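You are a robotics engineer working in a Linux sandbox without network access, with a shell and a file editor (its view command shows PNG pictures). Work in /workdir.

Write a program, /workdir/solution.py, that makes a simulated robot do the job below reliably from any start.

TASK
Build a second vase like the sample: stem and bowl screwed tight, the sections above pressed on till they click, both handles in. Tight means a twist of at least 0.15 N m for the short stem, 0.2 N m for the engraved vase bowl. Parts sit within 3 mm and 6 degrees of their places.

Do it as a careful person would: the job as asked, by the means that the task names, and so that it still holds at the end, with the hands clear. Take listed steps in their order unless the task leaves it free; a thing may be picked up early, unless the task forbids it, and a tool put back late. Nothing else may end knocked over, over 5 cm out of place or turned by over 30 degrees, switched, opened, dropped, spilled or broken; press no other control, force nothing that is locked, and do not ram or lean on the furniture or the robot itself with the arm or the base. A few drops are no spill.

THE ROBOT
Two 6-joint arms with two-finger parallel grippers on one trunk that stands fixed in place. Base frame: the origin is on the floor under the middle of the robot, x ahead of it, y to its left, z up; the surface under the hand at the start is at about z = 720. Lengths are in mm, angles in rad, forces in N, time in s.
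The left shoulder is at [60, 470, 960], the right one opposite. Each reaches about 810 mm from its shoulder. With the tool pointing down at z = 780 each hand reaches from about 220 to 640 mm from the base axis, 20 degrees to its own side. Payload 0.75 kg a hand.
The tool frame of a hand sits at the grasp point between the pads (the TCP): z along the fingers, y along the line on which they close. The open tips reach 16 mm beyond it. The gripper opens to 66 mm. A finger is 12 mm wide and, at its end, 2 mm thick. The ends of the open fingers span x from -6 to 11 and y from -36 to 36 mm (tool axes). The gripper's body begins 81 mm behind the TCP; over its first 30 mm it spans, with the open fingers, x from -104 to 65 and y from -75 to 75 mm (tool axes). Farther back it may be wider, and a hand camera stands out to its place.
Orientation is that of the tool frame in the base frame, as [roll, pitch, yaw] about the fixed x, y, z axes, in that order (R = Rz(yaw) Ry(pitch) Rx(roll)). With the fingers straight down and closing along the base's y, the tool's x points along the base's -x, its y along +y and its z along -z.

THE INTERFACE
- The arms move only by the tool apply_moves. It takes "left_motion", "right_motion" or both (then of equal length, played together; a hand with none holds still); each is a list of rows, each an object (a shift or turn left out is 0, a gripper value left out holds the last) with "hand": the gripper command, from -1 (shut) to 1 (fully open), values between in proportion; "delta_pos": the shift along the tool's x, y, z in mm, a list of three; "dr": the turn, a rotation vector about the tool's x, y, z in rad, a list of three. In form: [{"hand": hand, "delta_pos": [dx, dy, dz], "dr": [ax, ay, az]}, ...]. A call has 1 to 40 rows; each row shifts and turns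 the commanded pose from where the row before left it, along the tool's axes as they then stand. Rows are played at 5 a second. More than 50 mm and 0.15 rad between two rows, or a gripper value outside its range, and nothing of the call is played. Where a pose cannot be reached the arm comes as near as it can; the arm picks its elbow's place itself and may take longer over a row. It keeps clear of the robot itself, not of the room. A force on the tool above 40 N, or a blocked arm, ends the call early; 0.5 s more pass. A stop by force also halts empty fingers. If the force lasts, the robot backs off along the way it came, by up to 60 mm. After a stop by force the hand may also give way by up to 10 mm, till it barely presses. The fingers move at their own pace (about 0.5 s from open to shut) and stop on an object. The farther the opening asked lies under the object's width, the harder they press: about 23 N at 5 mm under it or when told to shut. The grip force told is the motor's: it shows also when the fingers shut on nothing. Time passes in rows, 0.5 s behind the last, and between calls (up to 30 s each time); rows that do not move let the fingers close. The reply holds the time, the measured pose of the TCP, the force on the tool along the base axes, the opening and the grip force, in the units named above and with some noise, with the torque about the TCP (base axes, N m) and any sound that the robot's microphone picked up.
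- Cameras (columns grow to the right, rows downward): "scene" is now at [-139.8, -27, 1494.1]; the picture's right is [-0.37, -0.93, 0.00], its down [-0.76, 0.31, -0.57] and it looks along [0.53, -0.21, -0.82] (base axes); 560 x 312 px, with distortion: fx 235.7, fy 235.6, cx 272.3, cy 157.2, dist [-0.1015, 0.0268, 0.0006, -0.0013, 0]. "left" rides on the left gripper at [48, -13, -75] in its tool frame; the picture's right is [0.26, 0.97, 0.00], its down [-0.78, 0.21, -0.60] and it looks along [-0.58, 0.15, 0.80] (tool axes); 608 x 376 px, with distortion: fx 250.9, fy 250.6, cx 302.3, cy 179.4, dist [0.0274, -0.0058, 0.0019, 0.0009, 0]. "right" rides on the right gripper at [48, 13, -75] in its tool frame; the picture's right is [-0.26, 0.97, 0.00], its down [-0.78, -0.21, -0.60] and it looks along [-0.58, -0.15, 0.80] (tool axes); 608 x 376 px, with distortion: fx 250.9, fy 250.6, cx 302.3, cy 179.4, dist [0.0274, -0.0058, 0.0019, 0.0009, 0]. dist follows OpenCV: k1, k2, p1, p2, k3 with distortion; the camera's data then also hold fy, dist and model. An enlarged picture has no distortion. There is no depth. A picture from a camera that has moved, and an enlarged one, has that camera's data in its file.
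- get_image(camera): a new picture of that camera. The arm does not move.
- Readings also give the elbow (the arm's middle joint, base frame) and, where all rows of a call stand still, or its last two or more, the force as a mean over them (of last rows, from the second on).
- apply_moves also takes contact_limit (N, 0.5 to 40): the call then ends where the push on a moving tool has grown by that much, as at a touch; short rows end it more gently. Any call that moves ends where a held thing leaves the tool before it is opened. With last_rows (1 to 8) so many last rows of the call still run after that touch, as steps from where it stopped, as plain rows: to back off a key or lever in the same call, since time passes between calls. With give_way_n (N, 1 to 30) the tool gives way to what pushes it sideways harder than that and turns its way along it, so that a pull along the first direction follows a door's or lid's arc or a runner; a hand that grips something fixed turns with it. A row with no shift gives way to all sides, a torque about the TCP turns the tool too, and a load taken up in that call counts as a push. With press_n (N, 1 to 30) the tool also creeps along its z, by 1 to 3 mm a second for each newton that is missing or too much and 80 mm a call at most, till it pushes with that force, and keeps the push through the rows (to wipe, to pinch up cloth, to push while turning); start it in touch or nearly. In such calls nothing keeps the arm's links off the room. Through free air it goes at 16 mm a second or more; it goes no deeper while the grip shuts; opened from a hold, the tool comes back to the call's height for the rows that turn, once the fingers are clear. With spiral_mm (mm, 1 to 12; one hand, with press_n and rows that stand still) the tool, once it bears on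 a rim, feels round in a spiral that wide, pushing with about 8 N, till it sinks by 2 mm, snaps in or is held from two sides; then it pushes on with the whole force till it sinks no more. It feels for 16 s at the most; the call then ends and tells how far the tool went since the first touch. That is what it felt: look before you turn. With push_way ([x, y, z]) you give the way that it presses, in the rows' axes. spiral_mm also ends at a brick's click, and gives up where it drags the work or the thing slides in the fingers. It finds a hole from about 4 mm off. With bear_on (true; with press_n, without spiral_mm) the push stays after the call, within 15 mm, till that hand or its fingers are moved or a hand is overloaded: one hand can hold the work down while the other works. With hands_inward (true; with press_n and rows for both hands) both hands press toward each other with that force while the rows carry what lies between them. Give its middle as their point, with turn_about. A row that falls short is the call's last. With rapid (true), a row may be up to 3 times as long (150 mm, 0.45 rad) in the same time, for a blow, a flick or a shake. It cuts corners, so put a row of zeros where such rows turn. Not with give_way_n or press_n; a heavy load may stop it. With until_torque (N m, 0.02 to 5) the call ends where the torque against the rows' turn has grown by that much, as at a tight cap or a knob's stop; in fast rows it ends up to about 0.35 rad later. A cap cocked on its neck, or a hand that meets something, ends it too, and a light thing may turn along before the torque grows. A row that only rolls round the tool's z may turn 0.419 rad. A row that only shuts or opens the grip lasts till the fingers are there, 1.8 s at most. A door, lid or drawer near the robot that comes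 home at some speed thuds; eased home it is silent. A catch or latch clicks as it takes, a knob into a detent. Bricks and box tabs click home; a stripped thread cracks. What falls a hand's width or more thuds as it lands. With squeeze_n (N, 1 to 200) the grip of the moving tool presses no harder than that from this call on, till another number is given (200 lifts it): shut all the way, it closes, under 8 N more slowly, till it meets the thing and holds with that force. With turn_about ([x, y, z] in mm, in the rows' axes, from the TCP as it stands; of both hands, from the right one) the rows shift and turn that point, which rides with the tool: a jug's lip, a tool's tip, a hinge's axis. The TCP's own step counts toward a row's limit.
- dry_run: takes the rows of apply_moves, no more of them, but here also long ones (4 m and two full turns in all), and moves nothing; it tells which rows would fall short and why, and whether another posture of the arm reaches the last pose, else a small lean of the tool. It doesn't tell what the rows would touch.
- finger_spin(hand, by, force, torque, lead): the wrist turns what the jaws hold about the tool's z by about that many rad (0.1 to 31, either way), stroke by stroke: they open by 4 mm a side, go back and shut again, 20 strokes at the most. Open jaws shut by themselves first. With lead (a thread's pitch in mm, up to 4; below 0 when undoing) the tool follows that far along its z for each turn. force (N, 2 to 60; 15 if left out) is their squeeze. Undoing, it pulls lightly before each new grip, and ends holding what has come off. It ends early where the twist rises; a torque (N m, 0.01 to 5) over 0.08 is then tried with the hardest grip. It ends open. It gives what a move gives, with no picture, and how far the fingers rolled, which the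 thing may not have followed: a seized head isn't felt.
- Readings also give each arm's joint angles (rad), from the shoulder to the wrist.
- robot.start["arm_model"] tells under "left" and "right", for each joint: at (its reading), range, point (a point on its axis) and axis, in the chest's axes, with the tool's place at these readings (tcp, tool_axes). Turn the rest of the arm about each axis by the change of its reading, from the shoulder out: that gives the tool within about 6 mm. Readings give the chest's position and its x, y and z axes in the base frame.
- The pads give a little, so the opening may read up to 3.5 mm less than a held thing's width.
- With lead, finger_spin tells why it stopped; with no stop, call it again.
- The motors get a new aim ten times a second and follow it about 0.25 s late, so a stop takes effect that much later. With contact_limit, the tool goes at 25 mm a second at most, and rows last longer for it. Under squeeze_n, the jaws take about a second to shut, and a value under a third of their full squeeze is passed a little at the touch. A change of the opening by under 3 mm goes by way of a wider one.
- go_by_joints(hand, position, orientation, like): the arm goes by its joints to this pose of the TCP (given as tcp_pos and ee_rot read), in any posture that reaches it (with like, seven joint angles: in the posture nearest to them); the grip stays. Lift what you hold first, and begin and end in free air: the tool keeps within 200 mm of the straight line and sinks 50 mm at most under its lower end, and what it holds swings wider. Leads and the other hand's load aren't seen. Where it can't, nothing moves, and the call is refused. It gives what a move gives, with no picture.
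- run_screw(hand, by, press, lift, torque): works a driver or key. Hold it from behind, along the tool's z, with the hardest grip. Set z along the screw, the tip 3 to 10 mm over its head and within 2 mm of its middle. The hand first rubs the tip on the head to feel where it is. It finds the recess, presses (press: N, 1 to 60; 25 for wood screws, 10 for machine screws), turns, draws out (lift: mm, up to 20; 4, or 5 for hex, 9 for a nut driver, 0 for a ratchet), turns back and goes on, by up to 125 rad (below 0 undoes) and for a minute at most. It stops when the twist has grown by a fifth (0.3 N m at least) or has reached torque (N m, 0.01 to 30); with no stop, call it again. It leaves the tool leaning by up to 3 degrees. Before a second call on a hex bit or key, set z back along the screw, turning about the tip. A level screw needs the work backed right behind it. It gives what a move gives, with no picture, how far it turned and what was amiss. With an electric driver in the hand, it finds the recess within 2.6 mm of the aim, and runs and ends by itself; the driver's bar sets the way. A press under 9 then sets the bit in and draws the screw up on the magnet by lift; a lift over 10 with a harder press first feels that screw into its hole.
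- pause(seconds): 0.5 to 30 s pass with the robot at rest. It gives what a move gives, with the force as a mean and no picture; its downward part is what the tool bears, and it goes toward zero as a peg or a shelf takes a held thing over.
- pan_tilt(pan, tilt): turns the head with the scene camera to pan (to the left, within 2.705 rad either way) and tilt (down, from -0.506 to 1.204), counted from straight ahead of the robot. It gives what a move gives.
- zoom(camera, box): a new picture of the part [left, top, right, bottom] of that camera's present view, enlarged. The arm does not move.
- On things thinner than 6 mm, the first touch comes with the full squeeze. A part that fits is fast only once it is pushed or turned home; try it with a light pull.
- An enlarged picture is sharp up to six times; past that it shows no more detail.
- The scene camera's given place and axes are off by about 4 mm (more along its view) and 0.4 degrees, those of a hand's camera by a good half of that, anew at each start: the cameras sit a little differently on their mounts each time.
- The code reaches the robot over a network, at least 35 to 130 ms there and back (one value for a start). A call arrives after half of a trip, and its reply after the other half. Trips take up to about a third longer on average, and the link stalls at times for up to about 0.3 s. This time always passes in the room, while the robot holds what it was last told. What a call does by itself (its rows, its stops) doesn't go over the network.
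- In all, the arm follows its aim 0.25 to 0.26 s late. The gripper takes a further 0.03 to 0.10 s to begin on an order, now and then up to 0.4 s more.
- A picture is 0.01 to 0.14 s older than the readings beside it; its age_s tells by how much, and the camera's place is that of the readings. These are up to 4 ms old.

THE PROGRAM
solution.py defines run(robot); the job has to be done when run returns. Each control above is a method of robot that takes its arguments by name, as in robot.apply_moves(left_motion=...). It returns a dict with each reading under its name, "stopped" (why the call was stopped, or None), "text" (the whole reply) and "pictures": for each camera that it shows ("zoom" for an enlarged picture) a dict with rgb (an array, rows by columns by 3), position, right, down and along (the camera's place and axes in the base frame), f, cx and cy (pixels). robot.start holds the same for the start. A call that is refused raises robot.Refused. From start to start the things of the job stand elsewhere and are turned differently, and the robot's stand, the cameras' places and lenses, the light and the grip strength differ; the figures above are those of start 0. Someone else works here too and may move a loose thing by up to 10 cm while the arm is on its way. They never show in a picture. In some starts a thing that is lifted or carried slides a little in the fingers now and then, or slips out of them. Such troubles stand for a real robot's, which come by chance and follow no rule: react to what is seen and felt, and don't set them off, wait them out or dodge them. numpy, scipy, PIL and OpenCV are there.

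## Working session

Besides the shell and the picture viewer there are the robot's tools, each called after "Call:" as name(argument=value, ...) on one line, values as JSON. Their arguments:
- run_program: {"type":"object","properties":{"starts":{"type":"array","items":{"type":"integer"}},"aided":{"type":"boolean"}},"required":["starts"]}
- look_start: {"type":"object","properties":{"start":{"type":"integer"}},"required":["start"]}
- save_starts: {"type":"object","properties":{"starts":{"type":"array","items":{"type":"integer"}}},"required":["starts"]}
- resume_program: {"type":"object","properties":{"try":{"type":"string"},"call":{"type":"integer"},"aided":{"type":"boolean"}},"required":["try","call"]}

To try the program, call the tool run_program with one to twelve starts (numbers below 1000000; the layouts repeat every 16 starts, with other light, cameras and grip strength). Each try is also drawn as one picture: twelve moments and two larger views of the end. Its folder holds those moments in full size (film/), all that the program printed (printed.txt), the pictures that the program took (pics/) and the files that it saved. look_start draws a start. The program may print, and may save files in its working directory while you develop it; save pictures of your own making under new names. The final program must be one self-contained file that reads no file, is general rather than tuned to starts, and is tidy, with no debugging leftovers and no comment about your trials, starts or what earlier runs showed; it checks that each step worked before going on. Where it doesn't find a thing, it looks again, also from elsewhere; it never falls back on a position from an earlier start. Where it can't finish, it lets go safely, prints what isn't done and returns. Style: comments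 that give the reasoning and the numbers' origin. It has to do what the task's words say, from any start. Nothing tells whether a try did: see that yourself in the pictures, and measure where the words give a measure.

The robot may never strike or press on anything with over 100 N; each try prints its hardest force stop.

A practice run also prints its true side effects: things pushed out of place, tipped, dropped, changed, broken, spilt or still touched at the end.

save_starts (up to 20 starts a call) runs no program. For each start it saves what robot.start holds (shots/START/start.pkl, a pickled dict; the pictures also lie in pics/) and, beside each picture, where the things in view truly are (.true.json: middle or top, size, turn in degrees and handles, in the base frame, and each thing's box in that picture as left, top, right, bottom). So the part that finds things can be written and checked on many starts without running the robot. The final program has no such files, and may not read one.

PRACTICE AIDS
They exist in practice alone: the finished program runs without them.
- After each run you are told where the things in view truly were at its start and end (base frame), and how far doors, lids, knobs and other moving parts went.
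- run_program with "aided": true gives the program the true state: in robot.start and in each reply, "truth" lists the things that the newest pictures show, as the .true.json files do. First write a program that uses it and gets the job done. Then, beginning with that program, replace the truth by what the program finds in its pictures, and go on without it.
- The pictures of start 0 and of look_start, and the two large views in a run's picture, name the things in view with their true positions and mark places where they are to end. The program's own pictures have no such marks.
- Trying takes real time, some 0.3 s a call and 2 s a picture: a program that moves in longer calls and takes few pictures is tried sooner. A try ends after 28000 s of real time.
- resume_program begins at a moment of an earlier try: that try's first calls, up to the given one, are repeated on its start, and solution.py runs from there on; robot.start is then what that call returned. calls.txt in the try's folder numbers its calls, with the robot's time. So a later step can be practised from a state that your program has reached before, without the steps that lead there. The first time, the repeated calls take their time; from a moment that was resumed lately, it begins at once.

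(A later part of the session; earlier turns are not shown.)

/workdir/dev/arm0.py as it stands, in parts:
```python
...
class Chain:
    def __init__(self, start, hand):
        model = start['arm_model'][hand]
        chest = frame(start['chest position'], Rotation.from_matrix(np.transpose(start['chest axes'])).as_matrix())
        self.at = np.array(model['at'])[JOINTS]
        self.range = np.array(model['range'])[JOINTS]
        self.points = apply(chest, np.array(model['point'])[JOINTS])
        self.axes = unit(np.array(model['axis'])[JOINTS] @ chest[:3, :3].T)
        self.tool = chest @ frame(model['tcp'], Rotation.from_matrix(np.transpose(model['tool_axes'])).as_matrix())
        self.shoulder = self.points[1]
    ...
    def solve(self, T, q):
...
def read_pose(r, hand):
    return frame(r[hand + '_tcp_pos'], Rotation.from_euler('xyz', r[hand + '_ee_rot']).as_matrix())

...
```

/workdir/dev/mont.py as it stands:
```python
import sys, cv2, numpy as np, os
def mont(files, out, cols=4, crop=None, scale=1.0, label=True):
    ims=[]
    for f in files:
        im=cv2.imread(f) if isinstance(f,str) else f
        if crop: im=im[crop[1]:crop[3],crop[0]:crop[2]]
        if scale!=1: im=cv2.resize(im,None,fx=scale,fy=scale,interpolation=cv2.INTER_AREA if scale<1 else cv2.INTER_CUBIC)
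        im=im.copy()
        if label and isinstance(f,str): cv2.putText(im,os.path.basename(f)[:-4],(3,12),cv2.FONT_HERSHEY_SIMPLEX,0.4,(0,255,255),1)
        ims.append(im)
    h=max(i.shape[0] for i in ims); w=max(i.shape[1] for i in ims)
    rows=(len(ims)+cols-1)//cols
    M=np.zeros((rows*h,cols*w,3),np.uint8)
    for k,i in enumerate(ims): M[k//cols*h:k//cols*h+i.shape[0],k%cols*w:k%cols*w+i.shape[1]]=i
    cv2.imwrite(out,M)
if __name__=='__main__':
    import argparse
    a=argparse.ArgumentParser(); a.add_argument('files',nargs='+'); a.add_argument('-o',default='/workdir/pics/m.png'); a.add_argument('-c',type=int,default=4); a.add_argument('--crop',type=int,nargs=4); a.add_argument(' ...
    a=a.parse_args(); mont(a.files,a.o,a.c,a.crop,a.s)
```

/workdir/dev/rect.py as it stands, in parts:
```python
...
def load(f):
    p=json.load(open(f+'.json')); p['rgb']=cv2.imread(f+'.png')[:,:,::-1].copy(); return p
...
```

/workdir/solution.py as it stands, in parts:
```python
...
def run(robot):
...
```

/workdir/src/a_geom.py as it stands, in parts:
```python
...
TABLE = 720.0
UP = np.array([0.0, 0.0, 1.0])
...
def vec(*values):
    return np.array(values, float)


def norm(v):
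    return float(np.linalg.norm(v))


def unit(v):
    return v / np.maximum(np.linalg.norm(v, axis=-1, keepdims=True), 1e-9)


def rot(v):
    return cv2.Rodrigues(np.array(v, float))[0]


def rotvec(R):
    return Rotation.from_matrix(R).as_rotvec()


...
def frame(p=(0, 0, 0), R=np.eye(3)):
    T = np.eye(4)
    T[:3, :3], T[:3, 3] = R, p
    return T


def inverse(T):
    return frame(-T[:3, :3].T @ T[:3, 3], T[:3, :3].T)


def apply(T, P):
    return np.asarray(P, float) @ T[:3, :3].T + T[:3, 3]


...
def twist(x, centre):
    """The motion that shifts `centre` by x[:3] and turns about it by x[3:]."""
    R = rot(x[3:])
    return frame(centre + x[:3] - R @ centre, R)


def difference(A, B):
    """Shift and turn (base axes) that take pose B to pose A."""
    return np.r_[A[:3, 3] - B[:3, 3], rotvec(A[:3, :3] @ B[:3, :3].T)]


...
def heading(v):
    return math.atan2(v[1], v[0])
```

```bash
cd /workdir; cat > src/b_shapes.py <<'EOF'


# ---------------------------------------------------------------- shapes
# A solid gives its contour as seen from a point (points, tangents, outward
# normals, and whether each lies on the outline or on an inner crease) and
# tells which points lie inside it.

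def curve(*knots, step=1.5):
    """A smooth stretch of a profile through (radius, height) knots."""
    knots = np.array(knots, float)
    s = np.r_[0, np.cumsum(np.linalg.norm(np.diff(knots, axis=0), axis=1))]
    return [tuple(p) for p in PchipInterpolator(s, knots)(np.linspace(0, s[-1], int(s[-1] / step) + 2))]


def merged(pieces):
    return tuple(np.concatenate(column) for column in zip(*pieces))


class Lathe:
    """A turned solid. The profile (radius, height) runs out along the bottom, up and in again."""
    CELL = 0.2

    def __init__(self, profile, faint=None):
        self.profile = np.array(profile, float)
        self.faint = faint      # above this height the profile is only a rough bound
        self.run = np.roll(self.profile, -1, axis=0) - self.profile
        self.normal = unit(self.run[:, ::-1] * [1, -1])
        self.sharp = np.sum(self.normal * np.roll(self.normal, 1, axis=0), axis=1) < 0.6
        low, high = self.profile[:, 1].min(), self.profile[:, 1].max()
        radius = self.profile[:, 0].max()
        self.centre, self.bound = vec(0, 0, (low + high) / 2), math.hypot(radius, (high - low) / 2)
        self.low = low
        self.mask = np.zeros((int((high - low) / self.CELL) + 1, int(radius / self.CELL) + 1), np.uint8)
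        cv2.fillPoly(self.mask, [np.int32(((self.profile - [0, low]) / self.CELL - 0.5) * 16)], 1, shift=4)

    def inside(self, P):
        row = np.floor((P[..., 2] - self.low) / self.CELL).astype(int)
        col = (np.hypot(P[..., 0], P[..., 1]) / self.CELL).astype(int)
        ok = (row >= 0) & (row < self.mask.shape[0]) & (col < self.mask.shape[1])
        return ok & (self.mask[np.where(ok, row, 0), np.where(ok, col, 0)] > 0)

    def contour(self, eye, spacing):
        (r, z), (nr, nz) = self.profile.T, self.normal.T
        far, towards = max(math.hypot(eye[0], eye[1]), 1e-6), heading(eye)
        offset = nz * (eye[2] - z) - nr * r
        # Each profile corner is a circle: it shows where just one of its two
        # faces is turned to the eye, or where both are and it is a sharp crease.
        counts = np.maximum((2 * math.pi * r / spacing).astype(int), 1)
        i = np.repeat(np.arange(len(r)), counts)
        phi = 2 * math.pi * ((np.arange(len(i)) - np.repeat(np.cumsum(counts) - counts, counts) + 0.5) / counts[i])
        front, front_before = (nr[j] * far * np.cos(phi) + offset[j] > 0 for j in (i, i - 1))
        keep = ((front != front_before) | (front & self.sharp[i])) & (r[i] > 1)
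        i, phi, outline = i[keep], phi[keep] + towards, (front != front_before)[keep]
        out = np.c_[np.cos(phi), np.sin(phi), np.zeros(len(phi))]
        mean = unit(self.normal[i] + self.normal[i - 1])
        circles = (out * r[i, None] + UP * z[i, None], np.cross(UP, out), out * mean[:, :1] + UP * mean[:, 1:], outline)
        # Each profile segment is a cone with two straight outline edges.
        length = np.linalg.norm(self.run, axis=1)
        s = np.arange(spacing / 2, length.sum(), spacing)
        i = np.searchsorted(np.cumsum(length), s)
        at = self.profile[i] + self.run[i] * (1 - (np.cumsum(length)[i] - s) / length[i])[:, None]
        keep = (np.abs(offset[i]) < np.abs(nr[i]) * far) & (at[:, 0] > 1)
        i, at = np.tile(i[keep], 2), np.tile(at[keep], (2, 1))
        phi = towards + np.arccos(-offset[i] / (nr[i] * far)) * np.repeat([1, -1], len(i) // 2)
        out = np.c_[np.cos(phi), np.sin(phi), np.zeros(len(phi))]
        lines = (out * at[:, :1] + UP * at[:, 1:], unit(out * self.run[i, :1] + UP * self.run[i, 1:]),
                 out * nr[i, None] + UP * nz[i, None], np.ones(len(i), bool))
        points = merged([circles, lines])
        return points if self.faint is None else tuple(a[points[0][:, 2] < self.faint] for a in points)


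class Hull:
    """The convex solid round some corners."""

    def __init__(self, corners, drawn=True):
        self.corners = np.array(corners, float)
        hull = ConvexHull(self.corners)
        self.planes = np.unique(hull.equations.round(5), axis=0)
        self.edges = [(*self.corners[np.delete(hull.simplices[a], k)], hull.equations[a, :3], hull.equations[b, :3])
                      for a in range(len(hull.simplices)) for k, b in enumerate(hull.neighbors[a])
                      if drawn and a < b and hull.equations[a, :3] @ hull.equations[b, :3] < 0.99]
        self.centre = (self.corners.min(0) + self.corners.max(0)) / 2
        self.bound = np.linalg.norm(self.corners - self.centre, axis=1).max()

    def inside(self, P):
        return (P @ self.planes[:, :3].T + self.planes[:, 3] < 0).all(-1)

    def contour(self, eye, spacing):
        pieces = [(np.zeros((0, 3)),) * 3 + (np.zeros(0, bool),)]
        for a, b, n, m in self.edges:
            facing = int(n @ (eye - a) > 0) + int(m @ (eye - a) > 0)
            if facing:
                count = max(int(norm(b - a) / spacing), 1)
                ones = np.ones((count, 1))
                pieces.append((a + (b - a) * ((np.arange(count) + 0.5) / count)[:, None], ones * unit(b - a),
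                               ones * unit(n + m), np.full(count, facing == 1)))
        return merged(pieces)


def box(x, y, z, drawn=True):
    return Hull([(a, b, c) for a in x for b in y for c in z], drawn)


class Tube:
    """A round bar bent along a path in the x-z plane."""

    def __init__(self, path, radius):
        path = np.array(path, float)
        self.path, self.radius = np.insert(path, 1, 0, axis=1), radius
        self.along = unit(np.gradient(self.path, axis=0))
        self.step = norm(path[1] - path[0])
        self.centre = (self.path.min(0) + self.path.max(0)) / 2
        self.bound = np.linalg.norm(self.path - self.centre, axis=1).max() + radius

    def inside(self, P):
        result = np.abs(P[..., 1]) < self.radius
        result[result] = np.linalg.norm(P[result][:, None] - self.path[2:-2], axis=-1).min(1, initial=99) < self.radius
        return result

    def contour(self, eye, spacing):
        every = max(int(round(spacing / self.step)), 1)
        path, along = self.path[1:-1:every], self.along[1:-1:every]
        side = np.cross(along, unit(eye - path))
        keep = np.linalg.norm(side, axis=1) > 0.4
        path, along, side = path[keep], along[keep], unit(side[keep])
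        return merged([(path + sign * self.radius * side, along, sign * side, np.ones(len(path), bool))
                       for sign in (1, -1)])


class Shape:
    """Solids of one colour. Its frame has z up from the middle of its bottom face."""

    def __init__(self, colour, solids, radius=0.0, height=0.0, seat=0.0):
        self.colour, self.solids = colour, solids
        self.radius, self.height = radius, height
        self.seat = seat        # height of the face on which the next section comes to rest
EOF
cat > src/c_parts.py <<'EOF'


def section(colour, outside, socket, spigot, seat_only=False, extras=()):
    """A press-on section: a socket below, a 6 mm spigot (outer and inner radius) above."""
    seat = outside[-1][1]
    profile = [(socket, 0), *outside, (spigot[0], seat), (spigot[0], seat + 6), (spigot[1], seat + 6),
               (spigot[1], 6.5), (socket, 6.5)]
    return Shape(colour, [Lathe(profile), *extras], max(r for r, _ in outside), seat + 6, seat)


LUG = vec(31.5, 0, 29.0)
SHAPES = {
    'foot': Shape('brass', [Lathe([(0, 0), (33, 0), (33, 2), (13, 16), (12.5, 18), (4, 18), (4, 43), (0, 43)])], 33, 43, 18),
    'bead': Shape('black', [Lathe([(4.3, 0), *curve((14, 0), (17.5, 2), (18.5, 5), (17.5, 8), (14, 10), step=1), (4.3, 10)])], 18.5, 10, 10),
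    'stem': Shape('brass', [Lathe([(0, 0), (12, 0), *curve((12, 2), (9, 6), (12, 10), (14, 16), (12, 22), (9.5, 25), (12, 28)), (12, 30), (4, 30), (4, 40), (0, 40)])], 14, 40, 30),
    'bowl': Shape('brass', [Lathe([(0, 0), *curve((12, 0), (12.5, 8), (19, 20), (25.5, 31), (28.5, 42), (29, 50)), (26.5, 50), (26.5, 56), (24.5, 56), (24.5, 40), (12, 16), (0, 16)])], 29, 56, 50),
    'band': section('copper', [(29.3, 0), (30, 1.5), (30, 14.5), (29.3, 16)], 26.8, (26.5, 24.5)),
    'shoulder': section('brass', curve((29, 0), (29, 8), (27.5, 17), (23, 29), (16, 39), (13.3, 44)), 26.8, (9.5, 7.5),
                        extras=[box((s * 25, s * 38), (-6.5, 6.5), (14, 29)) for s in (1, -1)]),
    'collar': section('copper', curve((13, 0), (15.7, 3.5), (16, 7.5), (15.7, 11.5), (13, 15)), 9.8, (9.5, 7.5)),
    'neck': section('black', curve((13, 0), (12.3, 15), (10.9, 26), (10.8, 37)), 9.8, (7.5, 5.5)),
    'knop': section('brass', curve((11.3, 0), (13.7, 3), (15.3, 7.7), (15.6, 11.5), (14.8, 17), (12.5, 21), (10.5, 23)), 7.8, (6.5, 4.7)),
    'mouth': Shape('brass', [Lathe([(6.8, 0), *curve((10.3, 0), (10.3, 9), (10.8, 14), (12.7, 23.3), (14.1, 28), (16.8, 33), (20, 37.7), (26, 45)), (24, 45), (12, 28), (6.8, 12)])], 28, 45, 45),
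}
ORDER = list(SHAPES)
EOF
cat > src/d_vision.py <<'EOF'


# ---------------------------------------------------------------- pictures

class View:
    """A picture and its camera. The pose has x to the right, y down and z along the view."""

    def __init__(self, picture, pose=None, white=None):
        axes = np.transpose([picture['right'], picture['down'], picture['along']])
        self.told = frame(picture['position'], Rotation.from_matrix(axes).as_matrix())
        self.pose = self.told if pose is None else pose
        self.focal = vec(picture['f'], picture.get('fy', picture['f']))
        self.middle = vec(picture['cx'], picture['cy'])
        self.dist = picture.get('dist')
        self.rgb = np.float32(picture['rgb'])
        self.size = vec(*self.rgb.shape[1::-1])
        if white is not None:
            self.rgb *= np.float32(white)

    @property
    def eye(self):
        return self.pose[:3, 3]

    def depth(self, P):
        return (np.asarray(P) - self.eye) @ self.pose[:3, 2]

    def project(self, P):
        local = (np.asarray(P) - self.eye) @ self.pose[:3, :3]
        xy = local[..., :2] / np.maximum(local[..., 2:], 1.0)
        if self.dist is not None:
            k1, k2, p1, p2, k3 = self.dist
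            x, y = xy[..., 0], xy[..., 1]
            r2 = np.minimum(x * x + y * y, 2.5)
            gain = 1 + r2 * (k1 + r2 * (k2 + r2 * k3))
            xy = np.stack([x * gain + 2 * p1 * x * y + p2 * (r2 + 2 * x * x),
                           y * gain + p1 * (r2 + 2 * y * y) + 2 * p2 * x * y], -1)
        return xy * self.focal + self.middle

    def shows(self, P, border=0.0):
        uv = self.project(P)
        return (self.depth(P) > 15) & (uv > border).all(-1) & (uv < self.size - 1 - border).all(-1)

    def scale(self, P):
        """Pixels per millimetre at P."""
        return self.focal[0] / max(float(self.depth(P)), 20.0)

    def sample(self, image, uv):
        uv = np.float32(uv)
        return cv2.remap(image, uv[..., 0], uv[..., 1], cv2.INTER_LINEAR, borderMode=cv2.BORDER_REPLICATE)


def likeness(rgb, colour, grey):
    """How much white-balanced colours look like a material, from 0 to 1. `grey` is the table's brightness."""
    r, g, b = rgb[..., 0], rgb[..., 1], rgb[..., 2]
    light = (r + g + b) / 3
    yellow, red = (g - b) / (light + 12), (r - g) / (light + 12)
    if colour == 'brass':
        return np.clip((yellow - 0.06) / 0.14, 0, 1) * np.clip((0.42 - red) / 0.2, 0, 1)
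    if colour == 'copper':
        return np.clip((red - 0.15) / 0.2, 0, 1)
    if colour == 'wood':
        return np.clip((red - 0.06) / 0.1, 0, 1) * np.clip((0.6 - red) / 0.15, 0, 1)
    return np.clip((0.62 - light / grey) / 0.3, 0, 1) * np.clip((0.25 - np.maximum(yellow, red)) / 0.12, 0, 1)


class Body:
    """A shape at a pose. Bodies with the same mover are fitted as one rigid piece."""

    def __init__(self, shape, pose, mover=None, drawn=True):
        self.shape, self.pose, self.mover, self.drawn = shape, pose, mover, drawn


class Mover:
    """Six unknowns of a fit: a shift of `centre` and a turn about it, with their spreads beforehand."""

    def __init__(self, centre, shift, turn, axes=np.eye(3)):
        self.centre = np.array(centre, float)
        spread = np.r_[np.broadcast_to(shift, 3), np.broadcast_to(turn, 3)]
        both = np.kron(np.eye(2), axes)
        self.weight = both @ np.diag(np.maximum(spread, 1e-5) ** -2.0) @ both.T
        self.x = np.zeros(6)
        self.cov = np.linalg.inv(self.weight)

    @property
    def motion(self):
        return twist(self.x, self.centre)


def moved(pose, mover):
    return pose if mover is None else mover.motion @ pose


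def hidden(P, eye, bodies):
    """Which of the points P some body hides from the eye."""
    result = np.zeros(len(P), bool)
    for body in bodies:
        back = inverse(moved(body.pose, body.mover))
        start, end = apply(back, P), apply(back, eye)
        ray, length = unit(end - start), np.linalg.norm(end - start, axis=1)
        for solid in body.shape.solids:
            along = np.sum((solid.centre - start) * ray, axis=1)
            half = solid.bound ** 2 - np.sum((solid.centre - start) ** 2, axis=1) + along ** 2
            near, far = np.maximum(along - np.sqrt(np.abs(half)), 0.3), np.minimum(along + np.sqrt(np.abs(half)), length)
            i = np.flatnonzero((half > 0) & (far > near) & ~result)
            if len(i):
                t = near[i, None] + (far - near)[i, None] * np.linspace(0, 1, 40) ** 1.3
                result[i] = solid.inside(start[i, None] + ray[i, None] * t[..., None]).any(1)
    return result


class Outline:
    """The visible contour points of a body in a view, with their normals in the picture."""

    def __init__(self, view, body, bodies, pixels=6.0):
        pose = moved(body.pose, body.mover)
        self.scale = view.scale(pose[:3, 3])
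        self.spacing = max(pixels / self.scale, 1.0)
        eye = apply(inverse(pose), view.eye)
        P, along, out, rim = merged([s.contour(eye, self.spacing) for s in body.shape.solids])
        P, along, out = apply(pose, P), along @ pose[:3, :3].T, out @ pose[:3, :3].T
        keep = view.shows(P, 3) & (np.linalg.norm(np.cross(along, unit(view.eye - P)), axis=1) > 0.2)
        keep[keep] = ~hidden(P[keep] + 0.45 * out[keep], view.eye, bodies)
        self.P, along, out, self.rim = P[keep], along[keep], out[keep], rim[keep]
        self.uv = view.project(self.P)
        self.tangent = unit(view.project(self.P + 0.1 * along) - self.uv)
        normal = self.tangent[:, ::-1] * [1, -1]
        flip = np.sum(normal * (view.project(self.P + 0.1 * out) - self.uv), axis=1) < 0
        self.normal = np.where(flip[:, None], -normal, normal)
        # Where the outline runs across the body itself, its colour tells nothing.
        free = np.flatnonzero(self.rim)
        beyond = self.P[free] + out[free] + 150 * unit(self.P[free] + out[free] - view.eye)
        self.rim[free] = ~hidden(beyond, view.eye, [b for b in bodies if b.shape.colour == body.shape.colour])
        self.body = body

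    def edges(self, view, reach, grey):
        """For each point the offsets (pixels along the normal) and weights of the best edges within reach."""
        step = max(reach / 14, 0.5)
        wide = max(step, 0.8)
        image = cv2.GaussianBlur(view.rgb, (0, 0), 0.7 * wide)
        lag = int(round(wide / step))
        offsets = np.arange(-17 - lag, 18 + lag) * step
        line = self.uv[:, None] + self.normal[:, None] * offsets[:, None]
        rgb = np.mean([view.sample(image, line + self.tangent[:, None] * t) for t in (-2, 0, 2)], axis=0)
        change = rgb[:, 2 * lag:] - rgb[:, :-2 * lag]
        light = change.mean(-1)
        strength = np.sqrt(light ** 2 + 2 * np.sum((change - light[..., None]) ** 2, -1))
        offsets, rgb = offsets[lag:-lag], rgb[:, lag:-lag]
        a, b, c = strength[:, 2:-4], strength[:, 3:-3], strength[:, 4:-2]
        place = offsets[3:-3] + step * np.clip(0.5 * (a - c) / np.minimum(a - 2 * b + c, -1e-6), -0.5, 0.5)
        contrast = (b / (rgb[:, 3:-3].mean(-1) + 25)) ** 2
        weight = np.where((b >= a) & (b > c), contrast / (contrast + 0.08 ** 2), 0)
        like = likeness(rgb, self.body.shape.colour, grey)
        inner, outer = like[:, :-6], like[:, 6:]
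        weight *= np.where(self.rim[:, None], 0.15 + 0.25 * inner + 0.6 * np.clip(inner - outer, 0, 1), 0.4)
        best = np.argsort(-weight, axis=1)[:, :5]
        return np.take_along_axis(place, best, 1), np.take_along_axis(weight, best, 1)

    def slopes(self, view, mover):
        """How far each point moves along its normal, in pixels, per unknown of the mover."""
        gradient = np.stack([np.sum((view.project(self.P + d) - self.uv) * self.normal, 1) for d in 0.1 * np.eye(3)], 1) / 0.1
        return np.c_[gradient, np.cross(self.P - mover.centre - mover.x[:3], gradient)]


def fit(views, bodies, reaches=(3.0, 1.5, 0.8)):
    """Moves the movers of bodies and cameras till the bodies' contours lie on the pictures' edges.

    views: (view, mover or None). reaches: how far (mm) edges are sought in each round.
    Returns, for each drawn body, its number of contour points and the share of them that found an edge.
    """
    movers = list(dict.fromkeys(m for m in [b.mover for b in bodies] + [m for _, m in views] if m is not None))
    slot = {m: slice(6 * i, 6 * i + 6) for i, m in enumerate(movers)}
    prior = np.zeros((6 * len(movers),) * 2)
    for m in movers:
        prior[slot[m], slot[m]] = m.weight
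    poses = [view.pose for view, _ in views]
    for reach in reaches:
        terms = []
        for (view, camera), pose in zip(views, poses):
            view.pose = moved(pose, camera)
            for k, body in enumerate(bodies):
                outline = Outline(view, body, bodies) if body.drawn else None
                if outline is None or len(outline.P) == 0:
                    continue
                pixels = max(reach * outline.scale, 2.5)
                J = np.zeros((len(outline.P), len(prior)))
                for mover, sign in ((body.mover, 1), (camera, -1)):
                    if mover is not None:
                        J[:, slot[mover]] += sign * outline.slopes(view, mover)
                ones = np.ones(len(J))
                # The shapes are good to about 0.12 mm; points closer than 3 mm err together.
                terms.append((J, *outline.edges(view, pixels, view.grey), ones * pixels,
                              ones * math.hypot(0.35, 0.12 * outline.scale), ones * min(outline.spacing / 3, 1), ones * k))
        if not terms:
            return [(0, 0.0)] * len(bodies)
        J, place, weight, pixels, noise, share, owner = merged(terms)
        before = np.concatenate([m.x for m in movers])
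        step = np.zeros(len(prior))
        for narrowing in (0.6, 0.45, 0.35, 0.25, 0.2, 0.15, 0.15):
            sigma = np.maximum(pixels * narrowing, 1.3 * noise)
            pull = weight * np.exp(-0.5 * ((place - (J @ step)[:, None]) / sigma[:, None]) ** 2)
            total = pull.sum(1)
            trust = share * total / (total + 0.1) / np.maximum(0.5 * sigma, noise) ** 2
            aim = (pull * place).sum(1) / np.maximum(total, 1e-9)
            normal = J.T @ (J * trust[:, None]) + prior
            step = np.linalg.solve(normal, J.T @ (trust * aim) - prior @ before)
        cov = np.linalg.inv(normal)
        for m in movers:
            m.x = np.r_[m.x[:3] + step[slot[m]][:3], rotvec(rot(step[slot[m]][3:]) @ rot(m.x[3:]))]
            m.cov = cov[slot[m], slot[m]]
    for (view, camera), pose in zip(views, poses):
        view.pose = moved(pose, camera)
    found = (weight * (np.abs(place - (J @ step)[:, None]) < 2 * noise[:, None] + 0.3)).max(1) > 0.12
    return [(int((owner == k).sum()), float(found[owner == k].mean()) if (owner == k).any() else 0.0)
            for k in range(len(bodies))]
EOF
cat > dev/lib.py <<'EOF'
import os,glob,sys,pickle,json
_src=''.join(open(f).read() for f in sorted(glob.glob('/workdir/src/[a-z]_*.py')))
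exec(compile(_src,'/workdir/dev/_all.py','exec')); open('/workdir/dev/_all.py','w').write(_src)
sys.path.insert(0,'/workdir/dev')
from mont import mont
np.set_printoptions(precision=2,suppress=True,linewidth=200)
NAMES={'vase foot':'foot','black foot bead':'bead','short stem':'stem','engraved vase bowl':'bowl','copper band':'band','lugged shoulder':'shoulder','copper collar':'collar','black neck':'neck','round knop':'knop','fluted mouth':'mouth'}
def truth_bodies(truth):
    out={}
    for t in truth:
        if t['name'] in NAMES:
            n=NAMES[t['name']]; out[n]=Body(SHAPES[n],frame([t['centre'][0],t['centre'][1],TABLE],rot(UP*math.radians(t['yaw']))))
    return out
def draw(view,bodies,S=1,pixels=4,crop=None):
    im=np.clip(view.rgb,0,255).astype(np.uint8)[:,:,::-1].copy()
    if S!=1: im=cv2.resize(im,None,fx=S,fy=S,interpolation=cv2.INTER_CUBIC)
    for b in bodies:
        if not b.drawn: continue
        o=Outline(view,b,bodies,pixels)
        for uv,rim in zip(o.uv,o.rim):
            cv2.circle(im,tuple(int(x) for x in ((uv+0.5)*S-0.5)*16),14,(0,255,0) if rim else (255,0,255),-1,cv2.LINE_AA,4)
    if crop is not None:
        c=view.project(crop[0])*S; h=crop[1]
        im=cv2.getRectSubPix(im,(2*h,2*h),(float(int(c[0])),float(int(c[1]))))
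    return im
def mkview(pic,pose=None,white=None):
    rgb=np.float32(pic['rgb']); 
    med=np.median(rgb[:len(rgb)*2//3].reshape(-1,3),axis=0)
    v=View(pic,pose,med.mean()/med if white is None else white); v.grey=med.mean(); return v
EOF
cat > dev/t1.py <<'EOF'
from lib import *
import time
R=pickle.load(open('/workdir/runs/006_start7/rec.pkl','rb'))
Z=[]
for r in R:
    if r['kind']=='scenezoom' and r['name'] in NAMES:
        v=mkview(r['pic']); B=truth_bodies(R[0]['truth']); b=B[NAMES[r['name']]]
        b.mover=Mover(b.pose[:3,3],(10,10,0),(0,0,0.05 if 'shoulder' in r['name'] else 0))
        t=time.time(); q=fit([(v,None)],[b],(12,6,3,1.5)); print(r['name'],b.mover.x,q,time.time()-t)
        Z.append(draw(v,[b],3,2,(moved(b.pose,b.mover)[:3,3]+UP*b.shape.height/2,170)))
mont(Z,'/workdir/pics/m.png',5)
EOF
cd dev; python3 t1.py
```

```text
vase foot [ 2.11  1.72  0.    0.   -0.    0.  ] [(137, 0.7007299270072993)] 0.01636528968811035
black foot bead [ 0.77  1.11 -0.    0.   -0.    0.  ] [(43, 1.0)] 0.010518550872802734
short stem [-0.47  2.02  0.    0.   -0.   -0.  ] [(92, 0.7391304347826086)] 0.012400388717651367
engraved vase bowl [-0.87  1.26  0.   -0.    0.   -0.  ] [(220, 0.7727272727272727)] 0.017999887466430664
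copper band [ 0.98  2.91 -0.   -0.   -0.    0.  ] [(263, 0.6273764258555133)] 0.019952058792114258
lugged shoulder [ 1.55  2.29 -0.    0.   -0.   -0.02] [(164, 0.75)] 0.020138978958129883
copper collar [ 0.51  2.62 -0.   -0.    0.    0.  ] [(84, 0.75)] 0.011991262435913086
black neck [ 0.81  1.87 -0.    0.   -0.    0.  ] [(86, 0.813953488372093)] 0.013977766036987305
round knop [ 0.1   2.21 -0.   -0.   -0.    0.  ] [(72, 0.7222222222222222)] 0.011804580688476562
fluted mouth [ 1.64  2.52  0.   -0.    0.    0.  ] [(126, 0.48412698412698413)] 0.013404130935668945
```

View /workdir/pics/m.png

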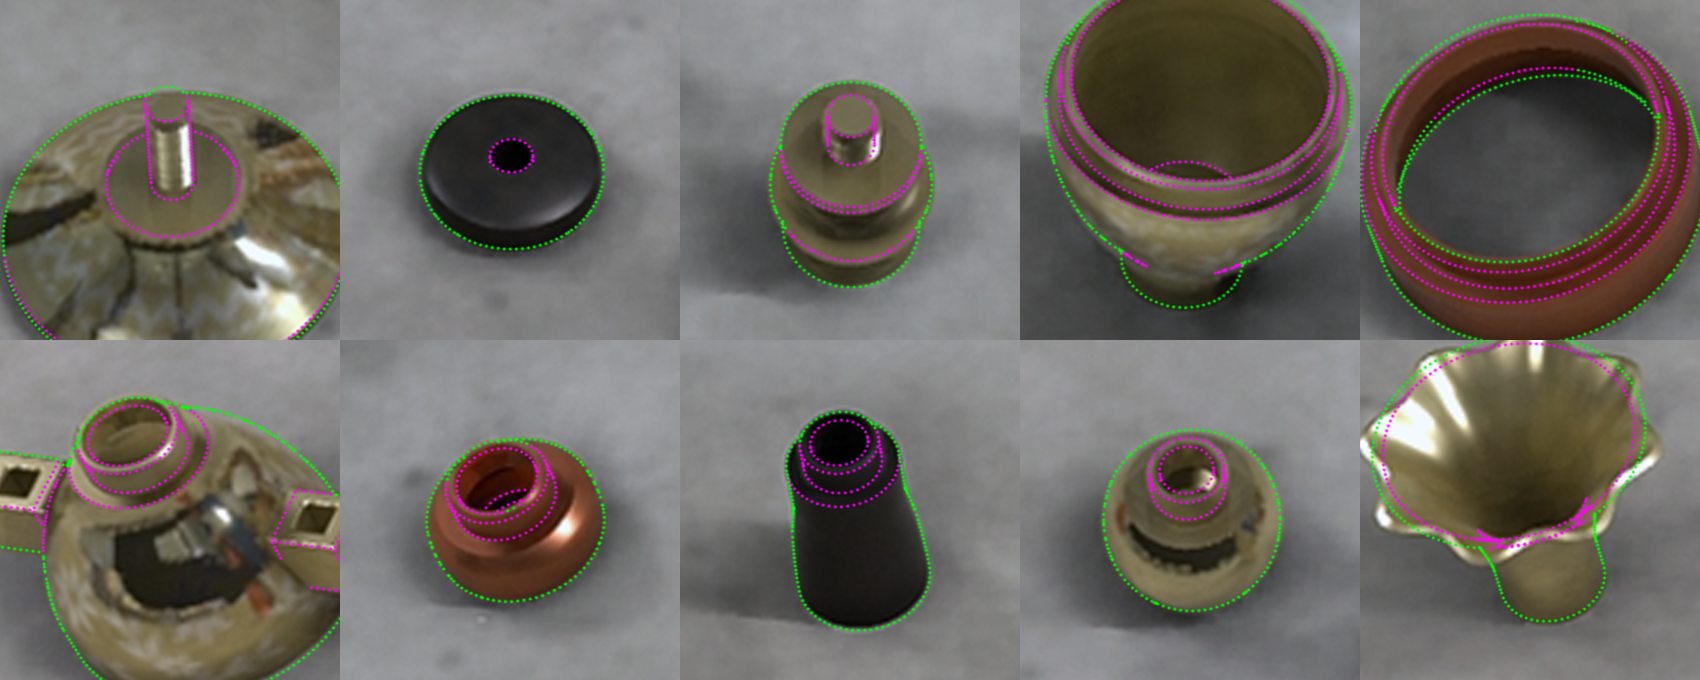

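```bash
cd /workdir; cat >> src/d_vision.py <<'EOF'


def correlate(image, offsets, weights):
    """For each pixel, the weighted sum of the image at the given offsets from it."""
    offsets = np.rint(offsets).astype(int)
    low, high = np.minimum(offsets.min(0), 0), np.maximum(offsets.max(0), 0)
    kernel = np.zeros((high - low + 1)[::-1], np.float32)
    np.add.at(kernel, tuple((offsets - low).T[::-1]), weights)
    return cv2.filter2D(image, -1, kernel, anchor=tuple(map(int, -low)), borderType=cv2.BORDER_CONSTANT)


def best_shift(view, bodies, scene, reach):
    """The shift in the picture, up to `reach` pixels, that best puts the bodies' colours inside their outlines."""
    shrink = min(1.0, 24 / reach)
    small = cv2.resize(view.rgb, None, fx=shrink, fy=shrink, interpolation=cv2.INTER_AREA)
    steps = np.arange(-int(reach * shrink), int(reach * shrink) + 1)
    shifts = np.stack(np.meshgrid(steps, steps), -1).reshape(-1, 2)
    score, count = np.zeros(len(shifts)), 0
    for body in bodies:
        outline = Outline(view, body, scene, 3 / shrink)
        uv, normal = (outline.uv[outline.rim] + 0.5) * shrink - 0.5, outline.normal[outline.rim]
        if len(uv):
            like = cv2.GaussianBlur(likeness(small, body.shape.colour, view.grey), (0, 0), 0.8)
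            inner, outer = (view.sample(like, shifts[:, None] + uv + side * normal) for side in (-1.6, 1.6))
            score += np.sum(np.maximum(inner - outer, -0.2) + 0.15 * inner, axis=1)
            count += len(uv)
    score = score / max(count, 1) - 0.05 * np.sum(shifts ** 2, axis=1) / (reach * shrink) ** 2
    return shifts[score.argmax()] / shrink, score.max()
EOF
cat > dev/t2.py <<'EOF'
from lib import *
exec(open('/workdir/dev/arm0.py').read())
run=sys.argv[1]
R=pickle.load(open(f'/workdir/runs/{run}/rec.pkl','rb'))
B=list(truth_bodies(R[0]['truth']).values())
out=[];Z=[]
for r in R[1:]:
    v=mkview(r['pic'],white=np.ones(3)); best=None
    uv=v.project([[b.pose[0,3]+45,b.pose[1,3],720] for b in B]); ok=v.shows([b.pose[:3,3] for b in B],10)
    if 'white' not in globals():
        px=v.rgb[:100].reshape(-1,3); med=np.median(px,axis=0); white=med.mean()/med; grey=med.mean()
    v=mkview(r['pic'],white=white); v.grey=grey
    for roll in np.arange(-4,5,2)*0.0175:
        v.pose=v.told@frame(R=rot([0,0,roll]))
        s,sc=best_shift(v,B,B,40)
        if best is None or sc>best[0]: best=(sc,s,v.pose)
    sc,s,v.pose=best
    v.pose=v.pose@frame(R=rot([s[1]/280,-s[0]/280,0]))
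    m=Mover(v.eye,10,0.05)
    q=fit([(v,m)],B,(10,8,6,4,3,2,1.5,1))
    n=sum(a for a,b in q); g=sum(a*b for a,b in q)/max(n,1)
    h=r['hand']; read=read_pose(r['r'],h); mount=inverse(read)@v.told
    true=v.pose@inverse(mount)
    d=difference(true,read)
    out.append(dict(r,pic=None,true=true,read=read,mount=mount,cov=m.cov,good=g,cam=v.pose))
    print(r['kind'],r.get('joint',''),r.get('sign',''),'%.2f %d %.2f'%(sc,n,g),d[:3].round(1),np.degrees(d[3:]).round(1),'sd',np.sqrt(np.diag(m.cov))[:3].round(1),r['q'].round(1) if r['kind']=='wide' else '')
    if r['kind']=='wide': Z.append(draw(v,B))
pickle.dump((R[0],out),open(f'/workdir/runs/{run}/cal.pkl','wb'))
mont(Z[:9],'/workdir/pics/m.png',3)
EOF
cd dev; python3 t2.py 008_start8
```

```text
wide   0.59 408 0.59 [ 1.5  1.4 -3.2] [-2.1  0.7 -4.5] sd [0.5 0.4 0.1] [ 0.5  0.6  1.2  0.   1.6 -0. ]
wide   0.52 537 0.68 [ 1.8  1.  -3.6] [ 0.6 -0.8 -3.5] sd [0.2 0.1 0.1] [0.7 0.2 2.  0.  0.6 0.6]
wide   0.73 250 0.76 [-1.8 -5.   1.9] [ 1.8 -0.7 -3.6] sd [0.6 0.6 0.7] [ 0.2 -0.3  2.1 -0.   1.   0. ]
wide   0.62 444 0.60 [-1.7  0.5 -4.9] [-0.3 -0.7 -4.2] sd [0.6 0.5 0.4] [0.8 0.  1.8 0.1 1.1 1.1]
play 0 1 0.61 445 0.61 [-2.1  0.5 -4.9] [-0.3 -0.8 -4.2] sd [0.6 0.5 0.4] 
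play 0 -1 0.62 443 0.59 [-1.8 -0.  -4.9] [-0.2 -0.7 -4.2] sd [0.6 0.5 0.4] 
play 1 1 0.62 454 0.57 [-1.5 -0.2 -4.3] [-0.2 -0.6 -4.1] sd [0.6 0.5 0.4] 
play 1 -1 0.62 443 0.59 [-1.4 -0.2 -4.9] [-0.1 -0.7 -4.1] sd [0.6 0.5 0.4] 
play 2 1 0.61 450 0.57 [-2.2  1.  -5.1] [-0.4 -0.8 -4.2] sd [0.6 0.5 0.4] 
play 2 -1 0.64 450 0.59 [-2.3  0.2 -4.7] [-0.2 -0.8 -4.2] sd [0.6 0.5 0.4] 
play 3 1 0.63 450 0.60 [-1.6 -0.4 -4.4] [-0.1 -0.7 -4.1] sd [0.6 0.5 0.4] 
play 3 -1 0.64 450 0.59 [-1.9 -0.8 -4.7] [-0.  -0.7 -4.1] sd [0.6 0.5 0.4] 
play 4 1 0.63 450 0.59 [-1.9 -0.3 -5. ] [-0.1 -0.7 -4.1] sd [0.6 0.5 0.4] 
play 4 -1 0.63 452 0.60 [-1.6 -0.9 -4.5] [-0.1 -0.6 -4.1] sd [0.6 0.5 0.4] 
play 5 1 0.62 448 0.59 [-2.3  0.5 -4.9] [-0.2 -0.8 -4.2] sd [0.6 0.5 0.4] 
play 5 -1 0.63 450 0.59 [-2.1 -0.1 -4.8] [-0.2 -0.8 -4.2] sd [0.6 0.5 0.4] 
wide   0.59 409 0.63 [ 0.1  2.5 -4.6] [-2.3  0.3 -4.6] sd [0.7 0.3 0.2] [0.4 0.4 1.2 0.  1.6 0. ]
wide   0.68 481 0.69 [ 3.  -1.  -2.2] [-0.2 -0.4 -3.9] sd [0.3 0.2 0.2] [ 0.4 -0.2  2.3 -0.   0.9 -0.8]
wide   0.75 457 0.74 [ 2.9 -0.3 -1.1] [ 0.4 -2.1 -3.3] sd [0.2 0.2 0.2] [ 0.2 -0.4  2.4  0.4  0.8 -0.5]
wide   0.42 354 0.66 [ 3.5 -0.1 -3.7] [ 0.  -1.2 -3.5] sd [0.2 0.2 0.2] [ 0.7  0.3  2.  -0.   0.5 -0.6]
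wide   0.80 307 0.81 [ 4.2  1.6 -2. ] [ 1.2 -0.2 -3.6] sd [0.3 0.2 0.3] [ 0.4  0.3  1.9 -0.   0.6 -0. ]
play 0 1 0.78 297 0.79 [ 3.5  1.7 -1.9] [ 1.2 -0.3 -3.5] sd [0.3 0.2 0.3] 
play 0 -1 0.78 284 0.79 [ 3.5  1.5 -2. ] [ 1.3 -0.3 -3.5] sd [0.3 0.2 0.3] 
play 1 1 0.78 290 0.79 [ 3.5  1.8 -1.9] [ 1.2 -0.3 -3.5] sd [0.3 0.2 0.3] 
play 1 -1 0.79 272 0.78 [ 2.6  2.  -2.5] [ 1.3 -0.8 -3.5] sd [0.3 0.2 0.3] 
play 2 1 0.78 281 0.79 [ 2.2  1.  -2.7] [ 1.6 -0.9 -3.5] sd [0.3 0.2 0.3] 
play 2 -1 0.80 249 0.81 [ 2.7  2.1 -3. ] [ 1.2 -0.9 -3.6] sd [0.4 0.2 0.3] 
play 3 1 0.80 256 0.80 [ 3.   1.9 -3. ] [ 1.3 -0.9 -3.6] sd [0.4 0.2 0.3] 
play 3 -1 0.80 256 0.79 [ 2.8  1.9 -3.3] [ 1.3 -1.  -3.6] sd [0.4 0.2 0.3] 
play 4 1 0.81 268 0.79 [ 2.9  1.8 -2.7] [ 1.3 -0.7 -3.5] sd [0.4 0.2 0.3] 
play 4 -1 0.80 254 0.80 [ 2.7  1.6 -3.3] [ 1.4 -1.  -3.6] sd [0.4 0.2 0.3] 
play 5 1 0.82 267 0.80 [ 3.   1.9 -2.8] [ 1.2 -0.8 -3.5] sd [0.4 0.2 0.3] 
play 5 -1 0.79 266 0.82 [ 3.5  2.  -2.9] [ 1.2 -0.7 -3.6] sd [0.4 0.2 0.3] 
wide   0.59 287 0.79 [-1.3  4.1 -3.7] [-1.6  0.9 -5.1] sd [0.7 0.4 0.2] [ 0.7  0.8  0.5 -0.1  1.9  0.4]
wide   0.40 450 0.59 [ 0.7  1.6 -3.6] [-2.1  0.9 -4.5] sd [0.3 0.2 0.1] [ 0.7  0.7  1.1 -0.   1.5  0. ]
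wide   0.52 218 0.75 [ 2.8 -2.8 -3.4] [-0.4  0.3 -4.3] sd [0.5 0.4 0.3] [ 0.8  0.3  1.5 -0.   1.2 -0.7]
wide   0.74 254 0.77 [ 2.3  1.4 -3. ] [ 0.3  0.3 -4.3] sd [0.9 0.6 0.6] [ 0.6  0.1  1.7 -0.2  1.   0.1]
wide   0.70 439 0.70 [-2.3  1.3 -4.7] [-1.2  0.2 -4.7] sd [0.6 0.3 0.2] [ 0.7  0.3  1.3 -0.   1.5  0.7]
wide   0.52 372 0.79 [ 1.8 -0.9 -4. ] [ 0.2 -0.8 -3.9] sd [0.3 0.4 0.2] [ 0.8 -0.1  2.1 -0.   0.9  0. ]
wide   0.51 478 0.69 [ 2.9 -2.7 -2.7] [-1.3 -1.  -4. ] sd [0.3 0.3 0.2] [ 0.5  0.1  1.8  0.3  1.2 -0.5]
wide   0.60 368 0.70 [ 1.2  1.5 -3.2] [-0.8 -0.1 -4.4] sd [0.4 0.3 0.2] [ 0.5  0.4  1.6 -0.   1.1 -0. ]
wide   0.50 580 0.67 [ 1.1 -0.1 -4.1] [-0.8  0.  -4. ] sd [0.2 0.2 0.1] [ 0.8  0.2  1.9 -0.   1.  -0.2]
wide   0.60 433 0.61 [ 1.4  3.9 -3.6] [ 0.2  1.4 -3.9] sd [0.1 0.3 0.1] [ 0.6  0.3  1.9 -0.4  0.8  0.5]
wide   0.66 426 0.71 [ 2.5  2.1 -1. ] [ 1.1 -0.6 -3.4] sd [0.2 0.2 0.2] [ 0.3 -0.   2.3 -0.   0.5 -0.1]
wide   0.48 472 0.54 [-1.9 -0.1 -4. ] [-0.8 -0.6 -3.7] sd [0.3 0.3 0.2] [ 0.3 -0.2  2.3 -0.   1.   0. ]
wide   0.71 497 0.69 [ 0.6  1.4 -3.6] [ 0.1 -1.7 -3.3] sd [0.2 0.2 0.2] [ 0.3 -0.2  2.5  0.4  0.6  0.3]
wide   0.61 370 0.68 [ 0.7  0.2 -1.4] [ 0.7 -0.5 -3.6] sd [0.3 0.3 0.3] [ 0.2 -0.3  2.3 -0.   0.8  0. ]
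wide   0.61 201 0.72 [ 4.7 -7.7 -1.2] [-0.6  1.2 -4.7] sd [0.9 1.1 0.8] [ 0.7  0.1  1.7 -0.   1.4 -1.5]
wide   0.68 308 0.77 [ 2.5  1.3 -3.8] [-0.9  0.2 -4.5] sd [0.6 0.3 0.3] [ 0.5  0.3  1.5  0.   1.2 -0. ]
wide   0.50 420 0.73 [ 0.7 -3.3 -4.2] [-1.   0.2 -4.5] sd [0.4 0.4 0.4] [ 0.7 -0.2  1.9 -0.   1.3 -0.7]
```

```bash
cd /workdir; cat >> dev/lib.py <<'EOF'
def loadpic(f):
    p=json.load(open(f+'.json')); p['rgb']=cv2.imread(f+'.png')[:,:,::-1].copy(); return p
def stack_bodies(T,mover=None,upto=10):
    z=0;out=[]
    for n in ORDER[:upto]:
        out.append(Body(SHAPES[n],T@frame([0,0,z]),mover)); z+=SHAPES[n].seat
    return out
EOF
cat > dev/t3.py <<'EOF'
from lib import *
D='/workdir/runs/004_start0/pics/'
B=stack_bodies(frame([605,-315,720],rot(UP*-math.pi/2)))
Z=[]
for wide,zs in (('008_right',('009_zoom','010_zoom')),('012_right',('013_zoom','014_zoom','015_zoom'))):
    v=mkview(loadpic(D+wide),white=np.ones(3)); v.grey=130
    s,sc=best_shift(v,B,B,40); v.pose=v.pose@frame(R=rot([s[1]/280,-s[0]/280,0]))
    m=Mover(v.eye,10,0.05); q=fit([(v,m)],B,(10,8,6,4,3,2,1.5,1))
    corr=v.pose@inverse(v.told)
    vs=[mkview(loadpic(D+z),white=np.ones(3)) for z in zs]
    for w in vs: w.pose=corr@w.told; w.grey=130
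    m=Mover(v.eye,10,0.05); q=fit([(w,m) for w in vs],B,(4,3,2,1.5,1,0.7)); print(q,m.x,vs[0].eye)
    for w in vs: Z.append(draw(w,B,1.5,5)[::-1,::-1])
mont([Z[i] for i in (0,1,2,4)],'/workdir/pics/m.png',2)
EOF
cd dev; python3 t3.py
```

```text
[(0, 0.0), (0, 0.0), (0, 0.0), (0, 0.0), (0, 0.0), (140, 0.6), (30, 0.8666666666666667), (78, 0.9615384615384616), (111, 0.8108108108108109), (119, 0.5294117647058824)] [ 3.58  1.64  6.83 -0.    0.03 -0.01] [ 366.21 -311.96  956.67]
[(28, 0.14285714285714285), (60, 0.35), (206, 0.4077669902912621), (241, 0.48132780082987553), (284, 0.8380281690140845), (173, 0.5606936416184971), (40, 0.3), (15, 0.6), (0, 0.0), (0, 0.0)] [-1.06 -1.07  5.79 -0.    0.03  0.  ] [ 364.82 -314.5   885.56]
```

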